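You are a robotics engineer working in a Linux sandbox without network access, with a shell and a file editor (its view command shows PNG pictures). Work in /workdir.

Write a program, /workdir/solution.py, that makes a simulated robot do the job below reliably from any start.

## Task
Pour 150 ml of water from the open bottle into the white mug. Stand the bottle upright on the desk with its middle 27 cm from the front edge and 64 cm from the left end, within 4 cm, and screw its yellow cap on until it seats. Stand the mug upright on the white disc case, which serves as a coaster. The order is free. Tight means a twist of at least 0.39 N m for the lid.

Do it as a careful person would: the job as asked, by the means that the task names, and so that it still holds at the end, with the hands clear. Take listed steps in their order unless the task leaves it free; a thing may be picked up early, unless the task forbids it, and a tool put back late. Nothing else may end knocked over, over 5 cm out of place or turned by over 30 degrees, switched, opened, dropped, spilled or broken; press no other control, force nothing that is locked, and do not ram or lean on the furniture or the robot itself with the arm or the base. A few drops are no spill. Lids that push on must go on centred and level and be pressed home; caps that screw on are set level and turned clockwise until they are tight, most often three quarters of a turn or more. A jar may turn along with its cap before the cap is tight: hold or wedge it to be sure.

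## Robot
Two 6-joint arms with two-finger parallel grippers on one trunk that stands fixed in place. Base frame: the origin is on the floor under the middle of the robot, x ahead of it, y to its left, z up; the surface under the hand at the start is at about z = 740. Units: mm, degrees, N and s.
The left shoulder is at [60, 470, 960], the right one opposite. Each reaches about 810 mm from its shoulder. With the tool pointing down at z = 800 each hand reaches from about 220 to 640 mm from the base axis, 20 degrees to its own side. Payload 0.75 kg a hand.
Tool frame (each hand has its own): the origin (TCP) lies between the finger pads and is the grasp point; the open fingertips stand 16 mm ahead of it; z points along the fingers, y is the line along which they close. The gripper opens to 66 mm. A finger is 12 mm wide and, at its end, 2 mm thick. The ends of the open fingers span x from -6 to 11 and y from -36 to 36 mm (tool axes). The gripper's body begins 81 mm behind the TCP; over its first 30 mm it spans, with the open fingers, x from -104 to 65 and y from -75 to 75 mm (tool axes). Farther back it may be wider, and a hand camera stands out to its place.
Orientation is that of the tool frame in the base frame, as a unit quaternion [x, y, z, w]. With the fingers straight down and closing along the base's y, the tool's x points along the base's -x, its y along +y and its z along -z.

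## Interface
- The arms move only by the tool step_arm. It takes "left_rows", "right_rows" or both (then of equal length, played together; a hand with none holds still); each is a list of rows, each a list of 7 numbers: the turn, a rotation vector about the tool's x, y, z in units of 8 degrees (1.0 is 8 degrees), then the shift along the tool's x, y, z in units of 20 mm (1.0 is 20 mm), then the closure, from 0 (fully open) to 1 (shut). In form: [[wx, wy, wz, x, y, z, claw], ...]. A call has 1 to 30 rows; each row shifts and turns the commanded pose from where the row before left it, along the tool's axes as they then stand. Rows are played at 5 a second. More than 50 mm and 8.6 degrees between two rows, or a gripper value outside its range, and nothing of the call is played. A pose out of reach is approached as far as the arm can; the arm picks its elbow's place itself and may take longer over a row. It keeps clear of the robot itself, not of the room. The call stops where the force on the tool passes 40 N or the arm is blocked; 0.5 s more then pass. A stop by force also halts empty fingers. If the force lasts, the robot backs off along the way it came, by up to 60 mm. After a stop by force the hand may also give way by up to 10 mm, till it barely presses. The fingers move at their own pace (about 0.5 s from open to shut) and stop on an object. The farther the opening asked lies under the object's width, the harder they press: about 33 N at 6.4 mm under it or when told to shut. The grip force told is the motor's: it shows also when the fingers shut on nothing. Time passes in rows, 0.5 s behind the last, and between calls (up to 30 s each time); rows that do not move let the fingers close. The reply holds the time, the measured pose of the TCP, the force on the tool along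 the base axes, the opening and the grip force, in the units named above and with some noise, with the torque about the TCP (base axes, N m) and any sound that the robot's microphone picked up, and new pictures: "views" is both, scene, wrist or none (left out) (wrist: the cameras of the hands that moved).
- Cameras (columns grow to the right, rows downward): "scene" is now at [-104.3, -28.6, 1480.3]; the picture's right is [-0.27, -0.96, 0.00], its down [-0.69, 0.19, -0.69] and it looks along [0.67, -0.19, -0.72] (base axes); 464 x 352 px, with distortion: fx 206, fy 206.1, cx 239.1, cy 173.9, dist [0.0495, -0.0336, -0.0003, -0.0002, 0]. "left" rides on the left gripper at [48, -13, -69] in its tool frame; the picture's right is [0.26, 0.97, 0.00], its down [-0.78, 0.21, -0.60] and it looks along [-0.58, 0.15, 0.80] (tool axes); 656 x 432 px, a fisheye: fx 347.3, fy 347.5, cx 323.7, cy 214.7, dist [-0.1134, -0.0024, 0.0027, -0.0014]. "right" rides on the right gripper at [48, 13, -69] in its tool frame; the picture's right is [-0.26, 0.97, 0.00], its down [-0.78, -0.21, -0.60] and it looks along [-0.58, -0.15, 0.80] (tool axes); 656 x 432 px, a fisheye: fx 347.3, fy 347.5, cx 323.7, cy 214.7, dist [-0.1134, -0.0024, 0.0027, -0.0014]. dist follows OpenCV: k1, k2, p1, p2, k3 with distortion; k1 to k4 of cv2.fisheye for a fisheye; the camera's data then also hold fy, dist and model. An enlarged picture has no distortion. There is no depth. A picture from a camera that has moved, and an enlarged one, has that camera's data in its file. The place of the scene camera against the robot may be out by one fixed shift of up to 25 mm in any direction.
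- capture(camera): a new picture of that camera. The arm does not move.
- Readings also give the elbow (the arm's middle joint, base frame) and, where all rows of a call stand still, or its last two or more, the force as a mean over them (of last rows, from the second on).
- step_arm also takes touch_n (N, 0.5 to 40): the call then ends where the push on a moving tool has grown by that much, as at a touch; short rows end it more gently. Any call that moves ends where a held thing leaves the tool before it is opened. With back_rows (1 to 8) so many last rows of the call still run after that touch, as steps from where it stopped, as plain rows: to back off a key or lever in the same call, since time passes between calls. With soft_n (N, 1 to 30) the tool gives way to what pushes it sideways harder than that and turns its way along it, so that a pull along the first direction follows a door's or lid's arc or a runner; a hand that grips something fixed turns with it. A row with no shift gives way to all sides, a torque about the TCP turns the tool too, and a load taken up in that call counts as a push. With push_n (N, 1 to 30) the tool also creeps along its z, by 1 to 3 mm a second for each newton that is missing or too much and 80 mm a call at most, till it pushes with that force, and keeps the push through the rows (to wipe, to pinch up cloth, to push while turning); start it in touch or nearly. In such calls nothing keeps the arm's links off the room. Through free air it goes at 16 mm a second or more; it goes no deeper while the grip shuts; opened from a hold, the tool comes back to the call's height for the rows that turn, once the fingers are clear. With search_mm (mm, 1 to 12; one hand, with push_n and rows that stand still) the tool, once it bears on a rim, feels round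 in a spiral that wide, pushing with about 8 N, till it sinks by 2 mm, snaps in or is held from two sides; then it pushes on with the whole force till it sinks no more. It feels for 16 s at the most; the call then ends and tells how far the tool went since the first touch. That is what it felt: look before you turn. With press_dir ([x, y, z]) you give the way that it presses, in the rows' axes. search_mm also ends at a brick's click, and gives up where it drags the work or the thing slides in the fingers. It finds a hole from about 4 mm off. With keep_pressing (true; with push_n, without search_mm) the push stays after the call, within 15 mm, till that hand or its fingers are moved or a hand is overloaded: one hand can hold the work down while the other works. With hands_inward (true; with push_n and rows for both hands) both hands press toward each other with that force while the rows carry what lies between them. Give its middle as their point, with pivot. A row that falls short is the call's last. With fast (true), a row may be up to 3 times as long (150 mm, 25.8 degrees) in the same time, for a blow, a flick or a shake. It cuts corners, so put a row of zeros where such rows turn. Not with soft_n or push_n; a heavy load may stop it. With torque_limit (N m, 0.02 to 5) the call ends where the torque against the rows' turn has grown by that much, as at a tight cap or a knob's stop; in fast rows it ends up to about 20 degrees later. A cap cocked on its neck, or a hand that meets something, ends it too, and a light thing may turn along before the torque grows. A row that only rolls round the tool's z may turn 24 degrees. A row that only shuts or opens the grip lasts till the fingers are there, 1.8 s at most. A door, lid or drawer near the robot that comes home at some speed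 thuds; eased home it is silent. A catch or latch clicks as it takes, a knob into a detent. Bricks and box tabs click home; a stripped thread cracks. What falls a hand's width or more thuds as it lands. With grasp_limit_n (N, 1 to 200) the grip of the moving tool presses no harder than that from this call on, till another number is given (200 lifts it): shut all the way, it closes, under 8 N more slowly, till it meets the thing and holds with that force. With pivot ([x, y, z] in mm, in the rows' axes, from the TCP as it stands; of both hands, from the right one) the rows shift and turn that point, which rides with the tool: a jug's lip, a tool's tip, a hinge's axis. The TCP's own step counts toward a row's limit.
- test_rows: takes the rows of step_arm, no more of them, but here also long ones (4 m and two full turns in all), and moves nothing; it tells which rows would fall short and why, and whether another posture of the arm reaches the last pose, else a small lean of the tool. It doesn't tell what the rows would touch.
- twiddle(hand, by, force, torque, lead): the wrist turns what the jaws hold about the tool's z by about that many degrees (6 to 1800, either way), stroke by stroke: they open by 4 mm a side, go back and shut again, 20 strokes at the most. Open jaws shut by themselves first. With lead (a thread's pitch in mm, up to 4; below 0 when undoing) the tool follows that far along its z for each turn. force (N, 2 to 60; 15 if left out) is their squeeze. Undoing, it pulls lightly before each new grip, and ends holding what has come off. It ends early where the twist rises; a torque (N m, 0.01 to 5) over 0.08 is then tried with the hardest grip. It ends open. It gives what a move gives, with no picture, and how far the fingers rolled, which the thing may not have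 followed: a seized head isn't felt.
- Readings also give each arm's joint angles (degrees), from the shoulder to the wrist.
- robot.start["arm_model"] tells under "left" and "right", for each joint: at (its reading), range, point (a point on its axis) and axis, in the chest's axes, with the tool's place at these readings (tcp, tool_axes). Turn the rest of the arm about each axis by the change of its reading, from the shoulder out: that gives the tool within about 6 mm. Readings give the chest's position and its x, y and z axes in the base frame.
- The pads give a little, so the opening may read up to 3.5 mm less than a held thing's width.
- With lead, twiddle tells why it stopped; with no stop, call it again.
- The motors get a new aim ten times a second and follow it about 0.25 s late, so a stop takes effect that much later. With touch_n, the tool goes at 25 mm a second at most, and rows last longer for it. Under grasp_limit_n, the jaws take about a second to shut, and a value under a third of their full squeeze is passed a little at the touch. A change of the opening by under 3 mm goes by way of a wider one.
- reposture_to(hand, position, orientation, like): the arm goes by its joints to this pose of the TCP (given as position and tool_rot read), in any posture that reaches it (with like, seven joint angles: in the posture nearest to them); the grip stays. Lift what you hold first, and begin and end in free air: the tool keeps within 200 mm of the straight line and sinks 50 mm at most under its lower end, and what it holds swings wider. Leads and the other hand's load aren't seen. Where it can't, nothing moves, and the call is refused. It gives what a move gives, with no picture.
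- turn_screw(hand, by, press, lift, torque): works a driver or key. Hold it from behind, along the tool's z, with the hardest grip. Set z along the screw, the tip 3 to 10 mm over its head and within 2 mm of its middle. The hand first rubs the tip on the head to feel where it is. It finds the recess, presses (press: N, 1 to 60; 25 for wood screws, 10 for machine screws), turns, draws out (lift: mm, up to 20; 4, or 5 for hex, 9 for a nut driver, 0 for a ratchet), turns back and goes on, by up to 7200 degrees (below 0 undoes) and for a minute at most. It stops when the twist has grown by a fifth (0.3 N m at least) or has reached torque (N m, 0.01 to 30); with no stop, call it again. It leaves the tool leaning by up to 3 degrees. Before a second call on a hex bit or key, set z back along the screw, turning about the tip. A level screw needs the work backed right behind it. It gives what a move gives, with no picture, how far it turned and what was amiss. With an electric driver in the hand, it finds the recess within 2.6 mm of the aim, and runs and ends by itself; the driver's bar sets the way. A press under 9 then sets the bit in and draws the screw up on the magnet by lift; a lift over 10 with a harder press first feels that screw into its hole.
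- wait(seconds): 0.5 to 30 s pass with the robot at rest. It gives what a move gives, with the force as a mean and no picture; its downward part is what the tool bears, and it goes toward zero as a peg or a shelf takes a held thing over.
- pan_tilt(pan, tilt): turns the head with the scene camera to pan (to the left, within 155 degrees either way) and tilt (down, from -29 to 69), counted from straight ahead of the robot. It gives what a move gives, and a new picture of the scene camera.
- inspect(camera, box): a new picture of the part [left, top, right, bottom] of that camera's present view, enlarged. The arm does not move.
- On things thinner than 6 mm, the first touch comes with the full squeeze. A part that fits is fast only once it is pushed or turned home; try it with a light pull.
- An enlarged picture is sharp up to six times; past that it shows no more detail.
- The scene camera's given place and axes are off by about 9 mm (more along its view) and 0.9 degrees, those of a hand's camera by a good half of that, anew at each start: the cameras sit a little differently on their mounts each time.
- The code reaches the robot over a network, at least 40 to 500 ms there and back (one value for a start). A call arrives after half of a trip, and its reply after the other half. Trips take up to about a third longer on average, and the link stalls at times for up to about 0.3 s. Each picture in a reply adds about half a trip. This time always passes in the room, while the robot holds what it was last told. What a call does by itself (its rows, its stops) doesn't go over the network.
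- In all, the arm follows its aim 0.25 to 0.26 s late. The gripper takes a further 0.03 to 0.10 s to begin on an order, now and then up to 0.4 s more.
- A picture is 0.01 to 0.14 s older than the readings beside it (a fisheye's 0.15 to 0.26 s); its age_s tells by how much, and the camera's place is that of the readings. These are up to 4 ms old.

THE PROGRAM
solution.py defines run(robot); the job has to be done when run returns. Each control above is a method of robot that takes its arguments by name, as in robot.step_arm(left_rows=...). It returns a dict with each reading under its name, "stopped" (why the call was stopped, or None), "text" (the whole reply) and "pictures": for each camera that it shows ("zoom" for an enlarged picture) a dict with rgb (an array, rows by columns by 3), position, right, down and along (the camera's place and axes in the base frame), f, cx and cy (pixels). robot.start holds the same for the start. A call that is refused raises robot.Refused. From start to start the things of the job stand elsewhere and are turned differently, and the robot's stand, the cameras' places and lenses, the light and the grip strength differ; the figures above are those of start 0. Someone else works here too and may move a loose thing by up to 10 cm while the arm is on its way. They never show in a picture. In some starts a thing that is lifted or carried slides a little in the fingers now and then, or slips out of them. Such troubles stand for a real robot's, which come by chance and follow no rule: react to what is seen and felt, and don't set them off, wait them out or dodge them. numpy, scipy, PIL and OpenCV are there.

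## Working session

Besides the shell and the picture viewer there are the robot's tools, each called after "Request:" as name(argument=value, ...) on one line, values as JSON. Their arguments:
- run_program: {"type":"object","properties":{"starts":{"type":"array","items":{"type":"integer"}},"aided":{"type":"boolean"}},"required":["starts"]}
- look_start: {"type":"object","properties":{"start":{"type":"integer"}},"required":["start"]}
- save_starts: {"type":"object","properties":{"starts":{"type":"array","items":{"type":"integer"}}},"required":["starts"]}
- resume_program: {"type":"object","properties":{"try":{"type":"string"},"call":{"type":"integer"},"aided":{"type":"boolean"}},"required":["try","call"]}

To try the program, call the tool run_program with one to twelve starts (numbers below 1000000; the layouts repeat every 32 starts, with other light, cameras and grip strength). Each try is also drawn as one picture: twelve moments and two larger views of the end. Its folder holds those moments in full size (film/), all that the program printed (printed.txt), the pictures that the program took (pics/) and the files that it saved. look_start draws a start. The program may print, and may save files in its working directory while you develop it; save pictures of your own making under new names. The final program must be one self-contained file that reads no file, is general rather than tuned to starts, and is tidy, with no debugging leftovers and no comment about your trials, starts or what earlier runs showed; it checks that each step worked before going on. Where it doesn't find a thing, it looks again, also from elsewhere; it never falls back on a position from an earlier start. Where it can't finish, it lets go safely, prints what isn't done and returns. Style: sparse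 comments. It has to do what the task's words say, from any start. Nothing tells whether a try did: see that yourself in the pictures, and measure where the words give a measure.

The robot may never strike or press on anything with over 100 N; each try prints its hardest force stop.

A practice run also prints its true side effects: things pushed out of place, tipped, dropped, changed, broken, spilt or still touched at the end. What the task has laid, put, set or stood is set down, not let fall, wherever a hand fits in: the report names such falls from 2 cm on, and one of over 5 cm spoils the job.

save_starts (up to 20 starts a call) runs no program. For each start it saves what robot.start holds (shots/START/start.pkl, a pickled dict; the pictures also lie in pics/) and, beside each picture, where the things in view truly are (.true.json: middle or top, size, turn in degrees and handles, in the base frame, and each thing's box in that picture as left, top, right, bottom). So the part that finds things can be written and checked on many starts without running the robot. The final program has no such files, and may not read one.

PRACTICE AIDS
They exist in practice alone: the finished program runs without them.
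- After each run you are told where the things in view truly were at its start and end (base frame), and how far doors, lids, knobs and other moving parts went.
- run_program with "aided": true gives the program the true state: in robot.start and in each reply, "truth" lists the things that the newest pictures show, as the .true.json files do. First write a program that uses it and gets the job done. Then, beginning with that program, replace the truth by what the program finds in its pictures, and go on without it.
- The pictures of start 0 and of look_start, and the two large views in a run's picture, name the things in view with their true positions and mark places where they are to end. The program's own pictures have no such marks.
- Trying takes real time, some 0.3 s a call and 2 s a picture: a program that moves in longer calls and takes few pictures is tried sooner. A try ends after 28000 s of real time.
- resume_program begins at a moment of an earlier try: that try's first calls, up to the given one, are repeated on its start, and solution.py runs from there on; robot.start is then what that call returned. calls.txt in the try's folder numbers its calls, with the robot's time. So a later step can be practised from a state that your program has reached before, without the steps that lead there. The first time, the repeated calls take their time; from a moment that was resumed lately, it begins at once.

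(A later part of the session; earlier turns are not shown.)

```bash
cd /workdir && sed -n 900,1303p solution.py
```

```text
        end_gap = self.desk_edge([430, 520], along(-90), 130, ((0, 48), (20, 48)))
        front_gap = self.desk_edge([130, -1050], along(0), 220, ((-45, 40), (-55, 42)))
        self.goal = self.at[CAP].p + [FROM_FRONT - front_gap, end_gap - FROM_LEFT, 0]

    def desk_edge(self, near, inward, half, glances):
        """The edge's distance from the cap, with both seen in one pose of the head."""
        middle, run = np.array([*near, self.desk]), half * np.cross(UP, inward)
        for glance in glances:
            self.head.face(*glance)
            cap = self.spot(CAP, self.at[CAP], 40)
            view = self.head.look([middle + a * run + b * inward for a, b in product((1, -1), (130, -130))], 10)
            edge = find_edge(view, middle, inward, half)
            self.head.face()
            if edge.score > 0.5 and cap.score > CAP.least:
                return edge.local(cap.p) @ inward
        raise Missed("an edge of the desk isn't seen")

    def side_heading(self, arm, place, stages=slice(None), margin=0):
        bottle, posts = Pose(place + arm.bias), self.posts(arm, MUG)
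        room, heading = max((arm.room(side_way(bottle, arm.radial(bottle.p) + a)[stages], posts) - abs(a) / 20,
                             arm.radial(bottle.p) + a) for a in range(-50, 51, 10))
        return heading if room > margin else None

    def take_bottle(self, arm):
        heading = self.side_heading(arm, self.at[BOTTLE].p)
        check(heading is not None, f"the {arm.side} hand has no way to the bottle")
        high, low = side_way(Pose(self.at[BOTTLE].p + arm.bias), heading)[:2]
        arm.park(sideways=True)
        arm.open(66)
        arm.go(high)
        self.recheck(BOTTLE, MUG)
        arm.go(low, speed=25, rest=5)
        bottle = self.sight(arm, BOTTLE)
        check(arm.room(side_way(Pose(bottle.p), heading), self.posts(arm, MUG)) > -8, f"the {arm.side} hand lacks room")
        arm.go(side_hold(bottle, heading, 60, 115), speed=10, within=4)
        bottle = arm.see(BOTTLE, bottle, 10)
        # The label fills the open jaws, so they go round the taper and slide down from there.
        arm.through([side_hold(bottle, heading, 60, 170), side_hold(bottle, heading, 0, 170)], speed=8, within=3)
        arm.go(side_hold(bottle, heading, 0, 138), speed=4, within=2)
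        bottle = arm.see(BOTTLE, bottle)
        arm.go(side_hold(bottle, heading), speed=4, within=2)
        arm.close(BOTTLE_WIDTH, gently=True)
        held = arm.see(BOTTLE, bottle)
        found = self.spot(BOTTLE, self.at[BOTTLE], 30)
        arm.bias = held.p - (found if found.score > BOTTLE.least else self.at[BOTTLE]).p
        return Hold(arm, Pose(held.p, bottle.R), heading)

    def carry(self, hold, place, heading):
        arm = hold.arm
        if arm.way_back is None:
            arm.lift(CARRY)
            hold.renew()
        start = np.array([*hold.bottle().p[:2], self.desk + GRIP_Z + CARRY])
        points = route(start, place, self.at[MUG].p)
        for point, turned in zip(points, np.linspace(hold.heading, heading, len(points) + 1)[1:]):
            arm.way_back, hold.heading = [], turned
            arm.go(hold.tool(point, hold.heading), speed=8, spin=3)
            if point is points[-1] or abs(arm.width - hold.width) > 0.9:
                hold.renew()

    def put_bottle(self, hold, place):
        heading = self.side_heading(hold.arm, place, slice(4, 5))
        check(heading is not None, f"the {hold.arm.side} hand can't put the bottle down there")
        self.carry(hold, place, heading)
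        hold.arm.go(hold.tool(place + (GRIP_Z + 15) * UP, hold.heading), speed=5, within=5)
        hold.arm.set_down()
        hold.arm.leave()

    def free_place(self, near, cap_gap, suits):
        gaps = {MUG: 175, COASTER: 175, CAP: cap_gap}
        places = self.goal + grid((220, 10), (220, 10), (0, 1))
        places = places[(places[:, 0] < self.goal[0] + 45) & (places[:, 1] > self.goal[1] - 45)]
        for share, place in product((1, 0.86, 0.72), places[np.argsort(apart(places, near))]):
            if (all(apart(place, self.at[kind].p) > share * gap for kind, gap in gaps.items() if kind in self.at)
                    and self.side_heading(self.right, place, margin=8) is not None and suits(place)):
                return place
        raise Missed("there is no free place for the bottle")

    def pinches(self):
        """The ways to carry the mug to the case by its wall, leaving the bottle aside; the easiest first."""
        ways = []
        for arm, lean, side in product(self.arms, (15, 22, 30, 37, 44, 50, 55), (1, -1)):
            mug, seat = Pose(self.at[MUG].p + arm.bias), Pose(self.at[COASTER](CASE[2] * UP) + arm.bias)
            for a, b in product(range(-60, 61, 10), (-15, 0, 15)):
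                first, last = arm.radial(mug.p) + a, arm.radial(seat.p) + b
                view = Pose(mug.p - 90 * along(first) + 200 * UP, attitude(first, 0.6 * lean - 8))
                high = arm.drawn_in(Pose([*view.p[:2], SAFE_Z], view.R))
                pick, put = rim_hold(mug, first, side, lean), rim_hold(seat, last, side, lean)
                room = arm.room([view, pick, put, put.moved(60 * UP)])
                if room > -8:
                    room = min(room, arm.room([pick], self.posts(arm, MUG)[1:]))
                    ways.append(Pinch(arm, room, (lean / 20) ** 2 + (abs(a) + abs(b)) / 25, first, last, side, lean,
                                      [high, *high.toward(view, 2), *view.toward(pick, 4), *pick.toward(put, 4)]))
        return sorted(ways, key=lambda way: way.cost - way.room)

    def plan_pinch(self, ways, bottle, margin=2):
        """The easiest of these ways with the bottle standing there, unless the bottle leaves too little room."""
        if not ways or apart(np.linspace(self.at[MUG].p, self.at[COASTER].p, 12), bottle).min() < 130:
            return None
        margin, free = min(margin, max(way.room for way in ways) - 3), []
        for way in ways:
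            posts = [np.r_[bottle + way.arm.bias + top * UP, r] for _, top, r in BOTTLE.posts]
            room = min(way.room, way.arm.room(way.poses, posts))
            if room > max(margin, -8):
                free.append(way._replace(room=room))
        return min(free, key=lambda way: way.cost - way.room, default=None)

    def mug_seated(self):
        return COASTER in self.at and apart(self.at[MUG].p, self.at[COASTER].p) < 24

    def clear_way(self):
        self.find(CAP, needed=False)
        ways = self.pinches()[:40] if COASTER in self.at else None
        place = self.free_place(self.goal, 85, lambda p: ways is None or self.plan_pinch(ways, p, 10))
        self.put_bottle(self.take_bottle(self.right), place)
        self.find(COASTER, BOTTLE, MUG)

    def seat_mug(self):
        if not self.mug_seated():
            self.find(COASTER, needed=False)
        self.find(BOTTLE, MUG)
        if self.mug_seated():
            return
        way = COASTER in self.at and self.plan_pinch(self.pinches(), self.at[BOTTLE].p)
        if not way:
            self.clear_way()
            way = self.plan_pinch(self.pinches(), self.at[BOTTLE].p, -3)
            check(way, "neither hand has a way to the mug")
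        arm, first, (high, _, view) = way.arm, way.first, way.poses[:3]
        arm.park()
        arm.open(44)
        arm.go(high)
        self.recheck(BOTTLE, MUG)
        arm.go(view, speed=25, rest=5)
        mug = self.sight(arm, MUG)
        self.recheck(COASTER)
        way = self.plan_pinch([w for w in self.pinches() if w.arm is arm and abs(w.first - first) < 15], self.at[BOTTLE].p, -3)
        check(way, f"the {arm.side} hand has no way to the mug")
        arm.go(rim_hold(mug, way.first, way.side, way.lean).moved(62 * UP), speed=15, spin=5, within=3)
        mug = arm.see(MUG, mug, 10)
        arm.go(rim_hold(mug, way.first, way.side, way.lean), speed=6, within=3)
        arm.close(WALL_WIDTH)
        pick, width, spin = arm.goal, arm.width, turn(UP, way.last - way.first)
        seat = mug.p + self.at[COASTER](CASE[2] * UP) - self.at[MUG].p - SWING * along(way.last)
        put = Pose(seat + spin @ (pick.p - mug.p), spin @ pick.R)
        arm.lift(put.p[2] - pick.p[2] + 20)
        arm.way_back = []
        for stage in arm.goal.toward(put.moved(18 * UP), int(apart(pick.p, put.p) / 28) + 1):
            check(arm.width > 0.72 * width, "the mug has slid in the fingers")
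            arm.go(stage, speed=10, spin=3, within=6)
        arm.trim(4)
        arm.check_load()
        arm.set_down()
        arm.leave()
        self.find(MUG)
        self.recheck(COASTER)
        check(self.mug_seated(), "the mug isn't on the middle of the case")

    def workable(self, place, margin):
        """Whether the left hand can hold the bottle there while the right one works on its top."""
        above = top_hold(place + self.right.bias + CROWN * UP, UP, self.right.radial(place), 60)
        return self.right.room([above]) > margin and self.side_heading(self.left, place, margin=margin) is not None

    def station(self):
        return self.free_place(self.goal + [-70, 70, 0], 140, lambda place: self.workable(place, 10))

    def overlook(self, heading):
        """Posts the left hand's camera beside the mug; gives the frame that carries places round the rim over to it."""
        arm, R, rim = self.left, attitude(heading, 45), self.at[MUG](MUG_H * UP)
        arm.park()
        arm.open(66)
        arm.go(Pose(rim + arm.bias + 35 * UP - 200 * R[:, 2], R), speed=25, rest=8)
        mug = arm.see(MUG, self.sight(arm, MUG))
        return Pose(mug(MUG_H * UP), upright(mug.up)) * Pose(-rim)

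    def watch_pour(self, hold, beside):
        """How far the bottle's ring is from where the arm has it, and the level in the mug, if it shows."""
        hold.arm.check_load()
        guess, mug = hold.bottle(), self.at[MUG]
        view = self.head.look([guess(LABEL_LOW * UP), guess(MOUTH * UP), mug(MUG_H * UP)], 45)
        bottle = best(view, bottle_shape, guess, grid((36, 1.5), (36, 1.5), (0, 1)), 1.5)
        bottle = fit(view, bottle_shape, bottle, (10, 10, 10, 4, 4, 0), (6, 4, 3, 2, 1.2, 0.8))
        ring = on_level(view.p, bottle(RING_LOW * UP), guess(RING_LOW * UP)[2])
        rim = fit(view, mug_shape, mug, (10, 10, 10, 0.5, 0.5, 0))
        level, score = waterline(view, rim)
        check(rim.score > 0.3 and apart(rim(MUG_H * UP), mug(MUG_H * UP)) < 15, "the mug has been moved")
        check(bottle.score > 0.15, "the bottle isn't seen over the mug")
        neck = self.left.see(NECK, beside * bottle.moved(ring - bottle(RING_LOW * UP)), 24, 2)
        ring = crossing(view.p, ring, *beside.local([self.left.eye.p, neck(RING_LOW * UP)]))
        return ring - guess(RING_LOW * UP), level if score > 0.5 else None

    def pour(self):
        if self.level > LEAST_LEVEL:
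            return
        self.seat_mug()
        self.find(CAP)
        station, arm, mug = self.station(), self.right, self.at[MUG].p
        # From the mug's right the arm has the shortest reach, and the hand leaves the view into the mug free.
        heading, drift = bearing(mug - self.head.view.p) + 18, np.zeros(3)

        def waist(tilt, back):
            reach = np.interp(tilt, [REST_TILT, 70], [136, 119])
            return mug - drift + reach * along(heading - 90) - back * along(heading)

        def poised(tilt, back=0):
            return hold.tool(waist(tilt, back) + (MUG_H + 38) * UP, heading, -tilt)

        beside = self.overlook(heading - 90)
        hold = self.take_bottle(arm)
        self.carry(hold, waist(0, 100), heading)
        self.recheck(MUG)
        arm.way_back = [arm.goal]
        arm.through([poised(tilt, 100) for tilt in (0, 25, 45, REST_TILT)], speed=8, spin=3, within=6)
        arm.go(poised(REST_TILT), speed=8, within=5)
        # The level shows only while nothing flows, so the water goes in by doses, each at a steeper tilt.
        tilt, way_back = None, arm.way_back
        for _ in range(30):
            arm.way_back = way_back
            seen, level = self.watch_pour(hold, beside)
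            check(level or not self.level, "the water's level no longer shows")
            rose, self.level = (level or 0) - self.level, level or 0
            if self.level > LEVEL - 1.3 or tilt and tilt > LAST_TILT:
                break
            off, drift = np.linalg.norm(seen - drift), seen
            if off > 7:
                arm.go(poised(REST_TILT), speed=4, rest=3)
                continue
            step = max((LEVEL - 0.6 - level) / RISE, 0.4 * (rose < 0.5)) if level else 1.3
            tilt = tilt + step if tilt else FIRST_TILT
            arm.through([poised(70), poised(73)], spin=2, rest=2)
            arm.catch_up(7)
            arm.go(poised(77), spin=1.5)
            arm.go(poised(tilt), spin=0.5, rest=15)
            arm.go(poised(70), spin=3, rest=4)
            arm.go(poised(REST_TILT), spin=3, rest=4)
        arm.go(poised(REST_TILT, 100), speed=8, within=6)
        arm.through([poised(tilt, 100) for tilt in (45, 25, 0)], speed=8, spin=3)
        hold.renew()
        self.put_bottle(hold, station)
        self.left.leave()
        self.gauge()
        check(self.level > LEAST_LEVEL, "there is too little water in the mug")

    def gauge(self):
        view = self.head.look([self.at[MUG](MUG_H * UP)], 55)
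        level, score = waterline(view, fit(view, mug_shape, self.at[MUG], (10, 10, 10, 0.5, 0.5, 0)))
        if score > 0.5:
            self.level = level

    def take_top(self, kind, thing, heights, span):
        """Closes the right hand on the cap from above."""
        arm, heading = self.right, bearing(-self.right.goal.R[:, 0])
        for above in heights:
            arm.go(top_hold(thing(kind.high * UP), thing.up, heading, above), speed=above / 5, within=1 + above / 20)
            thing, span = arm.see(kind, thing, span, 3), 5
        arm.go(top_hold(thing(kind.high * UP), thing.up, heading, 1), speed=3, within=1.5)
        arm.close(CAP_WIDTH)
        return thing

    def hover(self, kind, roll, back=0):
        arm, place = self.right, self.at[kind].p + self.right.bias
        arm.park()
        arm.open(48)
        arm.go(arm.drawn_in(Pose([*(place - back * along(arm.radial(place)))[:2], SAFE_Z - 30], attitude(arm.radial(place), 0))))
        self.recheck(kind)
        arm.roll_by(roll, spin=8, rest=2)
        return Pose(place)

    def take_cap(self):
        """Lifts the cap; gives its rim in the tool's frame, and the desk's height and normal as this arm has them."""
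        arm = self.right
        cap = self.at[CAP](CAP_H * UP) + arm.bias
        other = self.left.pose(HAND[:, :3]) - self.left.bias + arm.bias
        posts = self.posts(arm, BOTTLE, MUG) + list(np.c_[other + np.outer(HAND[:, 3], UP), HAND[:, 3]])
        rooms = {roll: arm.room([top_hold(cap, UP, arm.radial(cap) - roll)], posts) for roll in range(-150, 121, 30)}
        roll = max(rooms, key=lambda roll: min(rooms[roll], 10) - roll / 100)
        check(rooms[roll] > -6, "the right hand has no way to the cap")
        cap = self.take_top(CAP, self.hover(CAP, roll), (75, 35, 15), 40)
        cap = arm.see(CAP, cap, 4, 3)
        rim = arm.pose.local(cap.p)
        arm.lift(CARRY)
        return rim, cap.p[2], cap.up, roll

    def set_cap(self):
        arm = self.right
        # The held cap hides much of the hand's view, so the neck is looked for first.
        neck = arm.see(NECK, self.hover(BOTTLE, 0, 25), 45, 1)
        rim, floor, up, roll = self.take_cap()
        neck = Pose([*neck.p[:2], floor], upright(up))
        R = upright(up) @ attitude(arm.radial(neck.p) - roll, 0)

        def over(gap):
            return Pose(neck((MOUTH + gap) * UP) - R @ rim, R)

        arm.go(Pose([*arm.goal.p[:2], over(45).p[2]], arm.goal.R), speed=18, within=8)
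        arm.go(over(40), speed=18, within=5)
        arm.check_load()
        held = arm.see(CAP, arm.pose * Pose(rim, turn([1, 0, 0], 180)), 4)
        rim = arm.pose.local(held.p)
        for gap, span in ((30, 20), (14, 5), (5, 4)):
            neck = stood(NECK, arm.see(NECK, neck, span, 1), arm.eye.p, floor)
            arm.go(over(gap), speed=3, within=1 + gap / 15)
        arm.check_load()
        neck = stood(NECK, arm.see(NECK, neck, 4, 1), arm.eye.p, floor)
        # One camera tells the place least well along the tool's x, so the cap is tried that way first.
        for again, (x, y) in enumerate(((0.5, 0), (3, 0), (-2, 0), (0.5, 2.5), (0.5, -2.5), (5.5, 0), (-4.5, 0))):
            seat = over(-SEAT).moved(R @ [x, y, 0])
            if again:
                arm.go(seat.moved((SEAT + 5) * UP), speed=3, within=1.5)
            arm.sink(seat)
            arm.check_load()
            if arm.pose.p[2] < seat.p[2] + 4.5:
                return neck, rim
        raise Missed("the cap doesn't go onto the neck")

    def screw(self, neck, pivot):
        arm, turned = self.right, 0
        for _ in range(4):
            twists = []
            while arm.roll < 150:
                rise = twists[-1] - min(twists[0], 0.15) if twists else 0
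                step = 4 if rise > 0.15 else 10 if turned > 190 or self.capped else 25
                arm.roll_by(step, pivot, spin=5)
                arm.check_load()
                turned += step
                twists.append(arm.twist)
                rise = np.array(twists) - min(twists[0], 0.15)
                check(self.capped or turned > 130 or rise[-1] < 0.3, "the cap jams")
                if rise[-1] > 1.35 * TIGHT or len(rise) > 4 and rise[-4:].min() > 1.08 * TIGHT:
                    self.capped, arm.way_back = True, None
                    return
            self.capped = True
            arm.open()
            arm.go(Pose(arm.pose.p + 25 * UP, arm.goal.R), speed=5, within=3)
            arm.roll_by(-150 - arm.roll, spin=8)
            neck, pivot = self.take_top(TOP, neck, (25, 15), 8), (0, 0, 0)
        raise Missed("the cap doesn't get tight")

    def close_bottle(self):
        if self.tight:
            return
        self.find(BOTTLE, MUG)
        place = self.at[BOTTLE].p
        if self.capped and self.spot(TOP, self.at[BOTTLE]).score < TOP.sure:
            self.capped = False
        if not self.capped:
            self.find(CAP)
        if not self.workable(place, 0) or not self.capped and apart(place, self.at[CAP].p) < 125:
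            station = self.station()
            if apart(station, place) > 15:
                self.put_bottle(self.take_bottle(self.right), station)
                self.find(BOTTLE)
        hold = self.take_bottle(self.left)
        if self.capped:
            self.screw(self.take_top(TOP, self.hover(BOTTLE, -150), (45, 25, 15), 25), (0, 0, 0))
        else:
            self.screw(*self.set_cap())
        self.tight = True
        self.right.leave()
        self.put_bottle(hold, self.goal)

    def stand_bottle(self):
        self.find(BOTTLE, MUG)
        if apart(self.at[BOTTLE].p, self.goal) > 18:
            arm = self.left if self.side_heading(self.right, self.at[BOTTLE].p) is None else self.right
            self.put_bottle(self.take_bottle(arm), self.goal)
            self.find(BOTTLE)
            check(apart(self.at[BOTTLE].p, self.goal) < 18, "the bottle stands off its place")

    def set_up(self):
        for arm in self.arms:
            arm.calibrate()
        self.measure_desk()

    def let_go(self):
        for arm in (self.right, self.left):
            for _ in range(8):
                try:
                    arm.leave()
                    break
                except (Missed, self.robot.Refused) as trouble:
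                    print(f"withdrawing the {arm.side} hand: {trouble}")

    def attempt(self, step):
        for _ in range(TRIES):
            try:
                step()
                return True
            except (Missed, self.robot.Refused) as trouble:
                print(f"{step.__name__}: {trouble}")
                self.let_go()
        return False


def run(robot):
    job = Job(robot)
    steps = [(job.set_up, "finding the things"), (job.seat_mug, "standing the mug on the case"),
             (job.pour, "pouring the water"), (job.close_bottle, "screwing the cap on"),
             (job.seat_mug, "checking the mug"), (job.stand_bottle, "standing the bottle in its place")]
    for i, (step, _) in enumerate(steps):
        if not job.attempt(step):
            print("Not done:", "; ".join(what for _, what in steps[i:]))
            return
    print(f"Done, with about {(job.level - MUG_FLOOR) * ML_PER_MM:.0f} ml in the mug.")
```

```bash
cd /workdir && cp solution.py old/solution_039.py && mkdir -p old/v039 && cp lib0.py vis.py per.py arm.py job.py old/v039/ && md5sum solution.py
```

```text
2cf7ec2c53f883ce59484d6a44388f19  solution.py
```

Request:
run_program(starts=[200,201,202,203,204,205,206,207,208,209,210,211], aided=false)

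```text
start 200: the program ran to its end; ended at 525 s after 325 calls; force stops 0; side effects: none; picture: runs/039_start200/film.png
truly, at the start (base frame, mm): water bottle middle [403.0, -174.0, 846.0], turned -179.0 degrees; mug middle [399.0, 60.0, 787.0], turned -108.0 degrees; left desk end top [465.0, -105.0, 740.0], turned -90.0 degrees; sealed white disc case middle [540.0, 0.0, 745.0], turned -90.0 degrees; lid middle [310.0, -200.0, 746.0], turned -90.0 degrees
truly, at the end (base frame, mm): water bottle middle [396.0, -133.0, 846.0], turned 176.0 degrees; mug middle [540.0, -15.0, 798.0], turned -109.0 degrees; left desk end top [465.0, -105.0, 740.0], turned -90.0 degrees; sealed white disc case middle [540.0, 2.0, 745.0], turned -90.0 degrees; microfibre cloth middle [601.0, 329.0, 743.0], its own corners [[424.0, 487.0, 743.0], [445.0, 164.0, 744.0], [767.0, 178.0, 743.0], [747.0, 500.0, 745.0]], 100% lying open; keyboard middle [465.0, -450.0, 753.0], turned -88.0 degrees; lid middle [396.0, -133.0, 950.0], turned 36.0 degrees
truly, parts that move: monitor turns from 0 (shut) to -8 (open) degrees: 0 at the start, 0 to 0 on the way, 0 at the end
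Done, with about 150 ml in the mug.

start 201: the program ran to its end; ended at 916 s after 589 calls; force stops 0; side effects: none; picture: runs/039_start201/film.png
truly, at the start (base frame, mm): water bottle middle [389.0, -94.0, 846.0], turned 139.0 degrees; mug middle [392.0, 33.0, 787.0], turned 180.0 degrees; left desk end top [465.0, -155.0, 740.0], turned -90.0 degrees; sealed white disc case middle [540.0, -50.0, 745.0], turned -90.0 degrees; lid middle [310.0, -250.0, 746.0], turned -90.0 degrees; sponge middle [588.0, -260.0, 756.0]
truly, at the end (base frame, mm): water bottle middle [396.0, -180.0, 846.0], turned 34.0 degrees; mug middle [525.0, -37.0, 798.0], turned -179.0 degrees; left desk end top [465.0, -155.0, 740.0], turned -90.0 degrees; sealed white disc case middle [540.0, -50.0, 745.0], turned -90.0 degrees; lid middle [396.0, -180.0, 950.0], turned 47.0 degrees; microfibre cloth middle [601.0, 279.0, 743.0], its own corners [[424.0, 437.0, 743.0], [445.0, 114.0, 744.0], [767.0, 128.0, 743.0], [747.0, 450.0, 745.0]], 100% lying open; keyboard middle [465.0, -500.0, 753.0], turned -88.0 degrees; sponge middle [588.0, -260.0, 756.0]; black headphones middle [684.0, -400.0, 783.0], turned -90.0 degrees
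truly, parts that move: monitor turns from 0 (shut) to -8 (open) degrees: 0 at the start, 0 to 0 on the way, 0 at the end
pour: the bottle has slid in the fingers
pour: the bottle has slid in the fingers
Done, with about 146 ml in the mug.

start 202: the program ran to its end; ended at 629 s after 369 calls; force stops 0; side effects: none; picture: runs/039_start202/film.png
truly, at the start (base frame, mm): water bottle middle [404.0, 18.0, 846.0], turned 87.0 degrees; mug middle [399.0, 146.0, 787.0], turned -82.0 degrees; left desk end top [465.0, -55.0, 740.0], turned -90.0 degrees; sealed white disc case middle [540.0, 50.0, 745.0], turned -90.0 degrees; lid middle [310.0, -150.0, 746.0], turned -90.0 degrees; sponge middle [588.0, -160.0, 756.0]; keyboard middle [465.0, -400.0, 753.0], turned -88.0 degrees
truly, at the end (base frame, mm): water bottle middle [394.0, -68.0, 846.0], turned 92.0 degrees; mug middle [562.0, 49.0, 798.0], turned -17.0 degrees; left desk end top [465.0, -55.0, 740.0], turned -90.0 degrees; sealed white disc case middle [542.0, 48.0, 745.0], turned -90.0 degrees; microfibre cloth middle [601.0, 379.0, 743.0], its own corners [[424.0, 537.0, 743.0], [445.0, 214.0, 744.0], [768.0, 228.0, 743.0], [747.0, 550.0, 745.0]], 100% lying open; keyboard middle [465.0, -400.0, 753.0], turned -88.0 degrees; lid middle [394.0, -68.0, 950.0], turned 55.0 degrees
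truly, parts that move: monitor turns from 0 (shut) to -8 (open) degrees: 0 at the start, 0 to 0 on the way, 0 at the end
Done, with about 157 ml in the mug.

start 203: the program ran to its end; ended at 674 s after 346 calls; force stops 0; side effects: none; picture: runs/039_start203/film.png
truly, at the start (base frame, mm): water bottle middle [450.0, -131.0, 846.0], turned 49.0 degrees; mug middle [373.0, 52.0, 787.0], turned -142.0 degrees; left desk end top [465.0, -105.0, 740.0], turned -90.0 degrees; sealed white disc case middle [540.0, 0.0, 745.0], turned -90.0 degrees; lid middle [310.0, -200.0, 746.0], turned -90.0 degrees; sponge middle [588.0, -210.0, 756.0]
truly, at the end (base frame, mm): water bottle middle [387.0, -119.0, 846.0], turned 35.0 degrees; mug middle [556.0, -8.0, 798.0], turned -83.0 degrees; left desk end top [465.0, -105.0, 740.0], turned -90.0 degrees; sealed white disc case middle [540.0, 1.0, 745.0], turned -90.0 degrees; microfibre cloth middle [601.0, 329.0, 743.0], its own corners [[424.0, 487.0, 743.0], [445.0, 164.0, 744.0], [767.0, 178.0, 743.0], [747.0, 500.0, 745.0]], 100% lying open; keyboard middle [465.0, -450.0, 753.0], turned -88.0 degrees; lid middle [387.0, -119.0, 950.0], turned 42.0 degrees
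truly, parts that move: monitor turns from 0 (shut) to -8 (open) degrees: 0 at the start, 0 to 0 on the way, 0 at the end
pour: the bottle has slid in the fingers
Done, with about 146 ml in the mug.

start 204: the program ran to its end; ended at 679 s after 372 calls; force stops 0; side effects: none; picture: runs/039_start204/film.png
truly, at the start (base frame, mm): water bottle middle [404.0, -54.0, 846.0], turned -55.0 degrees; mug middle [381.0, 72.0, 787.0], turned -67.0 degrees; left desk end top [465.0, -105.0, 740.0], turned -90.0 degrees; sealed white disc case middle [540.0, 0.0, 745.0], turned -90.0 degrees; lid middle [310.0, -200.0, 746.0], turned -90.0 degrees; sponge middle [588.0, -210.0, 756.0]; keyboard middle [465.0, -450.0, 753.0], turned -88.0 degrees
truly, at the end (base frame, mm): water bottle middle [392.0, -133.0, 846.0], turned -88.0 degrees; mug middle [544.0, -18.0, 798.0], turned -87.0 degrees; left desk end top [465.0, -105.0, 740.0], turned -90.0 degrees; sealed white disc case middle [539.0, 1.0, 745.0], turned -90.0 degrees; microfibre cloth middle [601.0, 329.0, 743.0], its own corners [[424.0, 487.0, 743.0], [445.0, 164.0, 744.0], [767.0, 178.0, 743.0], [747.0, 500.0, 745.0]], 100% lying open; keyboard middle [465.0, -450.0, 753.0], turned -88.0 degrees; lid middle [392.0, -133.0, 950.0], turned 31.0 degrees
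truly, parts that move: monitor turns from 0 (shut) to -8 (open) degrees: 0 at the start, 0 to 0 on the way, 0 at the end
Done, with about 162 ml in the mug.

start 205: the program ran to its end; ended at 925 s after 631 calls; force stops 0; side effects: none; picture: runs/039_start205/film.png
truly, at the start (base frame, mm): water bottle middle [420.0, -29.0, 846.0], turned 150.0 degrees; mug middle [404.0, 76.0, 787.0], turned -178.0 degrees; left desk end top [465.0, -105.0, 740.0], turned -90.0 degrees; sealed white disc case middle [540.0, 0.0, 745.0], turned -90.0 degrees; lid middle [310.0, -200.0, 746.0], turned -90.0 degrees
truly, at the end (base frame, mm): water bottle middle [397.0, -110.0, 846.0], turned 82.0 degrees; mug middle [539.0, -3.0, 798.0], turned 132.0 degrees; sealed white disc case middle [542.0, -2.0, 745.0], turned -90.0 degrees; keyboard middle [465.0, -450.0, 753.0], turned -88.0 degrees; lid middle [397.0, -110.0, 950.0], turned -16.0 degrees; microfibre cloth middle [601.0, 329.0, 743.0], its own corners [[424.0, 487.0, 743.0], [445.0, 164.0, 744.0], [767.0, 178.0, 743.0], [747.0, 500.0, 745.0]], 100% lying open; black headphones middle [684.0, -350.0, 783.0], turned -90.0 degrees; sponge middle [588.0, -210.0, 756.0]; snack bar middle [715.0, -222.0, 750.0], turned -6.0 degrees; monitor middle [881.0, -584.0, 1087.0], turned to 0.0 degrees (shut 0.0, open -8.0); left earbud middle [701.0, -647.0, 753.0], turned -90.0 degrees; spare appliance plug middle [845.0, -372.0, 750.0], turned 25.0 degrees
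truly, parts that move: monitor turns from 0 (shut) to -8 (open) degrees: 0 at the start, 0 to 0 on the way, 0 at the end
close_bottle: the cap doesn't go onto the neck
close_bottle: the bottle has slid in the fingers
Done, with about 149 ml in the mug.

start 206: the program ran to its end; ended at 582 s after 374 calls; force stops 0; side effects: none; picture: runs/039_start206/film.png
truly, at the start (base frame, mm): water bottle middle [406.0, -84.0, 846.0], turned -22.0 degrees; mug middle [414.0, 33.0, 787.0], turned -95.0 degrees; left desk end top [465.0, -155.0, 740.0], turned -90.0 degrees; sealed white disc case middle [540.0, -50.0, 745.0], turned -90.0 degrees; lid middle [310.0, -250.0, 746.0], turned -90.0 degrees; sponge middle [588.0, -260.0, 756.0]
truly, at the end (base frame, mm): water bottle middle [399.0, -170.0, 846.0], turned -7.0 degrees; mug middle [531.0, -60.0, 798.0], turned -131.0 degrees; left desk end top [465.0, -155.0, 740.0], turned -90.0 degrees; sealed white disc case middle [543.0, -48.0, 745.0], turned -90.0 degrees; lid middle [399.0, -170.0, 950.0], turned 44.0 degrees; microfibre cloth middle [601.0, 279.0, 743.0], its own corners [[424.0, 437.0, 743.0], [445.0, 114.0, 744.0], [767.0, 128.0, 743.0], [747.0, 450.0, 745.0]], 100% lying open; keyboard middle [465.0, -500.0, 753.0], turned -88.0 degrees; sponge middle [588.0, -260.0, 756.0]; black headphones middle [684.0, -400.0, 783.0], turned -90.0 degrees
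truly, parts that move: monitor turns from 0 (shut) to -8 (open) degrees: 0 at the start, 0 to 0 on the way, 0 at the end
Done, with about 152 ml in the mug.

start 207: the program ran to its end; ended at 492 s after 299 calls; force stops 0; side effects: none; picture: runs/039_start207/film.png
truly, at the start (base frame, mm): water bottle middle [448.0, -121.0, 846.0], turned 95.0 degrees; mug middle [366.0, 98.0, 787.0], turned 175.0 degrees; left desk end top [465.0, -105.0, 740.0], turned -90.0 degrees; sealed white disc case middle [540.0, 0.0, 745.0], turned -90.0 degrees; lid middle [310.0, -200.0, 746.0], turned -90.0 degrees; sponge middle [588.0, -210.0, 756.0]; keyboard middle [465.0, -450.0, 753.0], turned -88.0 degrees
truly, at the end (base frame, mm): water bottle middle [387.0, -115.0, 846.0], turned 113.0 degrees; mug middle [537.0, 9.0, 798.0], turned 141.0 degrees; left desk end top [465.0, -105.0, 740.0], turned -90.0 degrees; sealed white disc case middle [542.0, -1.0, 745.0], turned -90.0 degrees; microfibre cloth middle [601.0, 329.0, 743.0], its own corners [[424.0, 487.0, 743.0], [445.0, 164.0, 744.0], [767.0, 178.0, 743.0], [747.0, 500.0, 745.0]], 100% lying open; keyboard middle [465.0, -450.0, 753.0], turned -88.0 degrees; lid middle [387.0, -115.0, 950.0], turned 42.0 degrees
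truly, parts that move: monitor turns from 0 (shut) to -8 (open) degrees: 0 at the start, 0 to 0 on the way, 0 at the end
pour: the bottle has slid in the fingers
Done, with about 147 ml in the mug.

start 208: the program ran to its end; ended at 523 s after 310 calls; force stops 0; side effects: none; picture: runs/039_start208/film.png
truly, at the start (base frame, mm): water bottle middle [464.0, -158.0, 846.0], turned 46.0 degrees; mug middle [384.0, 104.0, 787.0], turned -17.0 degrees; left desk end top [465.0, -105.0, 740.0], turned -90.0 degrees; sealed white disc case middle [540.0, 0.0, 745.0], turned -90.0 degrees; lid middle [310.0, -200.0, 746.0], turned -90.0 degrees; sponge middle [588.0, -210.0, 756.0]
truly, at the end (base frame, mm): water bottle middle [389.0, -133.0, 846.0], turned 80.0 degrees; mug middle [540.0, -11.0, 798.0], turned -83.0 degrees; left desk end top [465.0, -105.0, 740.0], turned -90.0 degrees; sealed white disc case middle [542.0, -1.0, 745.0], turned -90.0 degrees; microfibre cloth middle [601.0, 329.0, 743.0], its own corners [[424.0, 487.0, 743.0], [445.0, 164.0, 744.0], [767.0, 178.0, 743.0], [747.0, 500.0, 745.0]], 100% lying open; keyboard middle [465.0, -450.0, 753.0], turned -88.0 degrees; lid middle [389.0, -133.0, 950.0], turned 38.0 degrees
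truly, parts that move: monitor turns from 0 (shut) to -8 (open) degrees: 0 at the start, 0 to 0 on the way, 0 at the end
Done, with about 149 ml in the mug.

start 209: the program ran to its end; ended at 696 s after 452 calls; force stops 0; side effects: none; picture: runs/039_start209/film.png
truly, at the start (base frame, mm): water bottle middle [411.0, -39.0, 846.0], turned 111.0 degrees; mug middle [401.0, 102.0, 787.0], turned -2.0 degrees; left desk end top [465.0, -105.0, 740.0], turned -90.0 degrees; sealed white disc case middle [540.0, 0.0, 745.0], turned -90.0 degrees; lid middle [310.0, -200.0, 746.0], turned -90.0 degrees; sponge middle [588.0, -210.0, 756.0]
truly, at the end (base frame, mm): water bottle middle [398.0, -125.0, 846.0], turned 100.0 degrees; mug middle [561.0, -1.0, 798.0], turned 8.0 degrees; left desk end top [465.0, -105.0, 740.0], turned -90.0 degrees; sealed white disc case middle [533.0, 4.0, 745.0], turned -90.0 degrees; microfibre cloth middle [601.0, 329.0, 743.0], its own corners [[424.0, 487.0, 743.0], [445.0, 164.0, 744.0], [767.0, 178.0, 743.0], [747.0, 500.0, 745.0]], 100% lying open; keyboard middle [465.0, -450.0, 753.0], turned -88.0 degrees; lid middle [398.0, -125.0, 950.0], turned 43.0 degrees
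truly, parts that move: monitor turns from 0 (shut) to -8 (open) degrees: 0 at the start, 0 to 0 on the way, 0 at the end
seat_mug: the left hand's camera lost sight of the mug
seat_mug: the mug has slid in the fingers
Done, with about 150 ml in the mug.

start 210: the program ran to its end; ended at 543 s after 326 calls; force stops 0; side effects: none; picture: runs/039_start210/film.png
truly, at the start (base frame, mm): water bottle middle [430.0, -170.0, 846.0], turned -60.0 degrees; mug middle [393.0, 30.0, 787.0], turned 176.0 degrees; left desk end top [465.0, -105.0, 740.0], turned -90.0 degrees; sealed white disc case middle [540.0, 0.0, 745.0], turned -90.0 degrees; lid middle [310.0, -200.0, 746.0], turned -90.0 degrees
truly, at the end (base frame, mm): water bottle middle [406.0, -114.0, 846.0], turned -34.0 degrees; mug middle [533.0, -6.0, 798.0], turned -170.0 degrees; left desk end top [465.0, -105.0, 740.0], turned -90.0 degrees; sealed white disc case middle [542.0, 1.0, 745.0], turned -90.0 degrees; microfibre cloth middle [601.0, 329.0, 743.0], its own corners [[424.0, 487.0, 743.0], [445.0, 164.0, 744.0], [767.0, 178.0, 743.0], [747.0, 500.0, 745.0]], 100% lying open; keyboard middle [465.0, -450.0, 753.0], turned -88.0 degrees; lid middle [406.0, -114.0, 950.0], turned 43.0 degrees
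truly, parts that move: monitor turns from 0 (shut) to -8 (open) degrees: 0 at the start, 0 to 0 on the way, 0 at the end
Done, with about 150 ml in the mug.

start 211: the program ran to its end; ended at 578 s after 369 calls; force stops 0; side effects: none; picture: runs/039_start211/film.png
truly, at the start (base frame, mm): water bottle middle [387.0, -59.0, 846.0], turned -74.0 degrees; mug middle [378.0, 87.0, 787.0], turned 142.0 degrees; left desk end top [465.0, -105.0, 740.0], turned -90.0 degrees; sealed white disc case middle [540.0, 0.0, 745.0], turned -90.0 degrees; lid middle [310.0, -200.0, 746.0], turned -90.0 degrees; sponge middle [588.0, -210.0, 756.0]
truly, at the end (base frame, mm): water bottle middle [392.0, -127.0, 846.0], turned -87.0 degrees; mug middle [540.0, 5.0, 798.0], turned 109.0 degrees; left desk end top [465.0, -105.0, 740.0], turned -90.0 degrees; sealed white disc case middle [542.0, -2.0, 745.0], turned -90.0 degrees; microfibre cloth middle [601.0, 329.0, 743.0], its own corners [[424.0, 487.0, 743.0], [445.0, 164.0, 744.0], [767.0, 178.0, 743.0], [747.0, 500.0, 745.0]], 100% lying open; keyboard middle [465.0, -450.0, 753.0], turned -88.0 degrees; lid middle [392.0, -127.0, 950.0], turned 26.0 degrees
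truly, parts that move: monitor turns from 0 (shut) to -8 (open) degrees: 0 at the start, 0 to 0 on the way, 0 at the end; first amplifier level knob turns from 0 (shut) to 270 (open) degrees: 25 at the start, 25 to 25 on the way, 25 at the end
Done, with about 148 ml in the mug.
```

```bash
cd /workdir && md5sum solution.py old/solution_039.py && ls runs | tail -14 && ls runs/039_start204 && ls runs/039_start204/film && ls runs/039_start204/pics | wc -l && cat t21.py | head -40
```

```text
2cf7ec2c53f883ce59484d6a44388f19  solution.py
2cf7ec2c53f883ce59484d6a44388f19  old/solution_039.py
038_start141
038_start142
039_start200
039_start201
039_start202
039_start203
039_start204
039_start205
039_start206
039_start207
039_start208
039_start209
039_start210
039_start211
calls.txt
film
film.png
pics
printed.txt
solution.py
00_0s.png
01_26s.png
02_51s.png
03_79s.png
04_116s.png
05_151s.png
06_215s.png
07_276s.png
08_385s.png
09_477s.png
10_622s.png
11_679s.png
264
import sys,re
for d in sys.argv[1:]:
    L=open(d+'/log.txt').read().split('\n'); o=[]
    for i,l in enumerate(L):
        if l.startswith('watch'):
            m=re.search(r'watch (\S+) ring off \[(.*?)\] tilt (\S+) (\S+) rim (\S+) .* level (\S+) (\S+)',l)
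            if float(m[7])>.35: o.append(f'L{float(m[6]):.1f}'+('?' if float(m[7])<.8 else ''))
        if l.startswith('dose'):
            t=L[i+1].split('213.0]')[1].split()[1] if 'TRUE' in L[i+1] else ''
            if o and o[-1].startswith('[') and not any(x[0]=='L' for x in o): o.pop()
            o.append('[%.1f a%.1f t%s]'%(*map(float,l.split()[1:3]),t))
        if l.startswith('gauge'): o.append(l)
        if l.startswith('MISSED') and o: o.append('!')
    print(d[5:].replace('start',''),' '.join(o))
```

View /workdir/runs/039_start204/film.png

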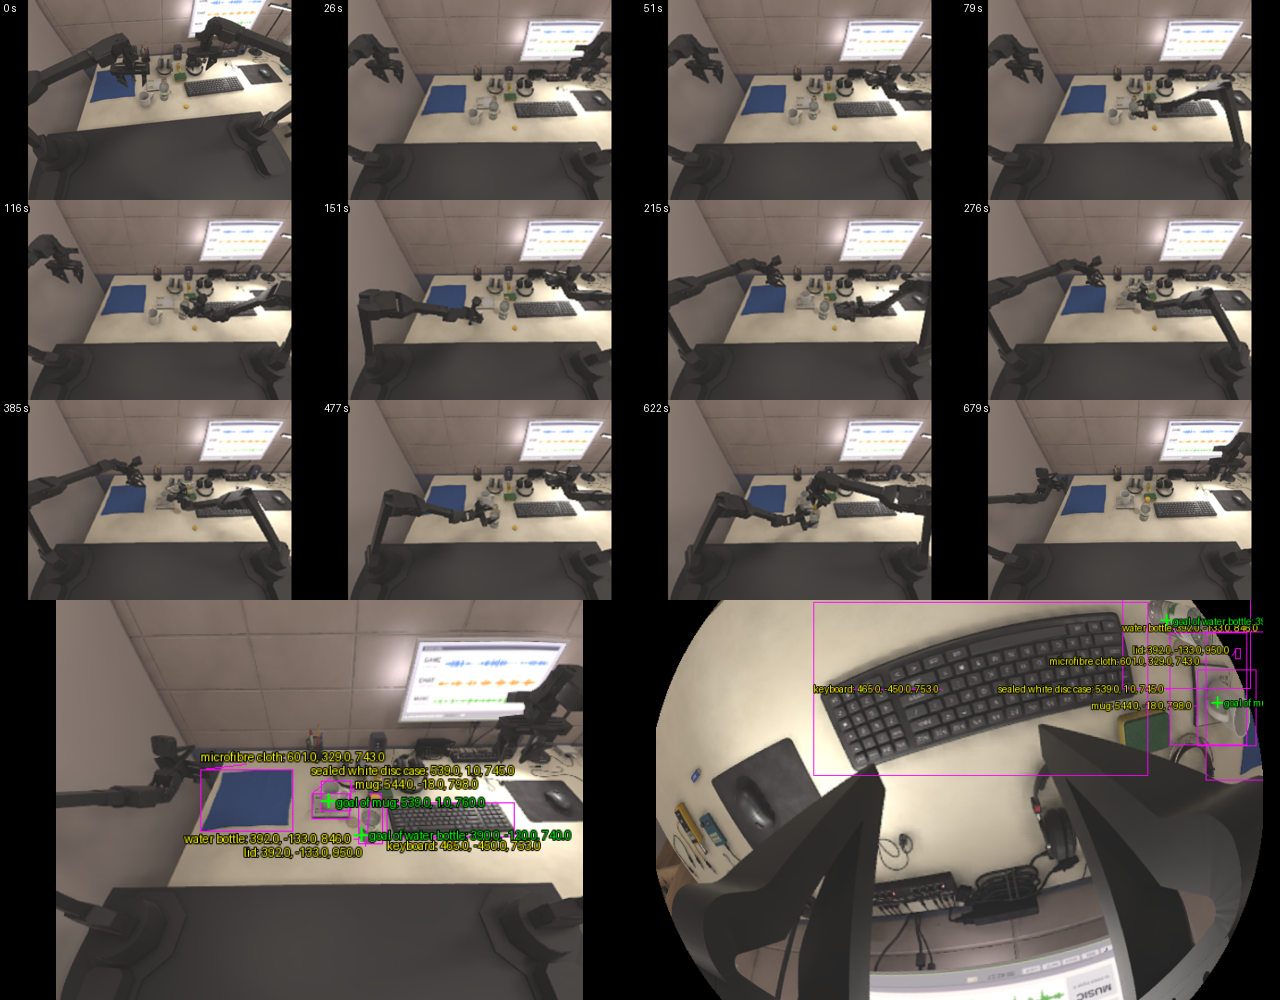

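```bash
cd /workdir; ls runs/039_start204/pics | head -8; sed -n 1,3p runs/039_start204/calls.txt | cut -c1-300; grep -n -E "inspect" runs/039_start204/calls.txt | cut -c1-140 | sed -n 40,110p
```

```text
000_left.json
000_left.png
000_right.json
000_right.png
000_scene.json
000_scene.png
002_zoom.json
002_zoom.png
1 4.9 s step_arm
2 5.2 s inspect
3 7.5 s step_arm
82:82 138.2 s inspect
83:83 138.7 s inspect
87:87 145.8 s inspect
108:108 190.2 s inspect
109:109 191.3 s inspect
110:110 191.8 s inspect
111:111 192.4 s inspect
112:112 193.8 s inspect
113:113 194.9 s inspect
114:114 195.4 s inspect
115:115 196.2 s inspect
118:118 204.0 s inspect
119:119 205.6 s inspect
120:120 206.1 s inspect
123:123 211.2 s inspect
124:124 211.7 s inspect
126:126 215.7 s inspect
127:127 217.2 s inspect
129:129 219.5 s inspect
133:133 228.7 s inspect
137:137 237.1 s inspect
138:138 237.7 s inspect
143:143 244.7 s inspect
148:148 252.8 s inspect
149:149 253.7 s inspect
153:153 265.5 s inspect
154:154 266.1 s inspect
160:160 281.4 s inspect
161:161 282.0 s inspect
167:167 297.9 s inspect
168:168 298.5 s inspect
174:174 315.1 s inspect
175:175 315.6 s inspect
181:181 332.9 s inspect
182:182 333.5 s inspect
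189:189 351.8 s inspect
190:190 352.3 s inspect
197:197 370.7 s inspect
198:198 371.4 s inspect
205:205 390.1 s inspect
206:206 390.7 s inspect
210:210 402.3 s inspect
220:220 416.4 s inspect
232:232 444.0 s inspect
233:233 444.5 s inspect
234:234 446.1 s inspect
235:235 447.3 s inspect
236:236 447.9 s inspect
237:237 448.7 s inspect
241:241 458.1 s inspect
242:242 458.6 s inspect
244:244 462.6 s inspect
245:245 464.2 s inspect
248:248 468.2 s inspect
252:252 477.8 s inspect
260:260 491.9 s inspect
261:261 492.6 s inspect
265:265 502.0 s inspect
266:266 502.5 s inspect
267:267 503.3 s inspect
268:268 503.8 s inspect
269:269 504.3 s inspect
271:271 506.6 s inspect
275:275 517.2 s inspect
278:278 527.0 s inspect
280:280 530.5 s inspect
282:282 533.8 s inspect
285:285 538.7 s inspect
293:293 554.2 s inspect
294:294 554.8 s inspect
299:299 562.1 s inspect
```

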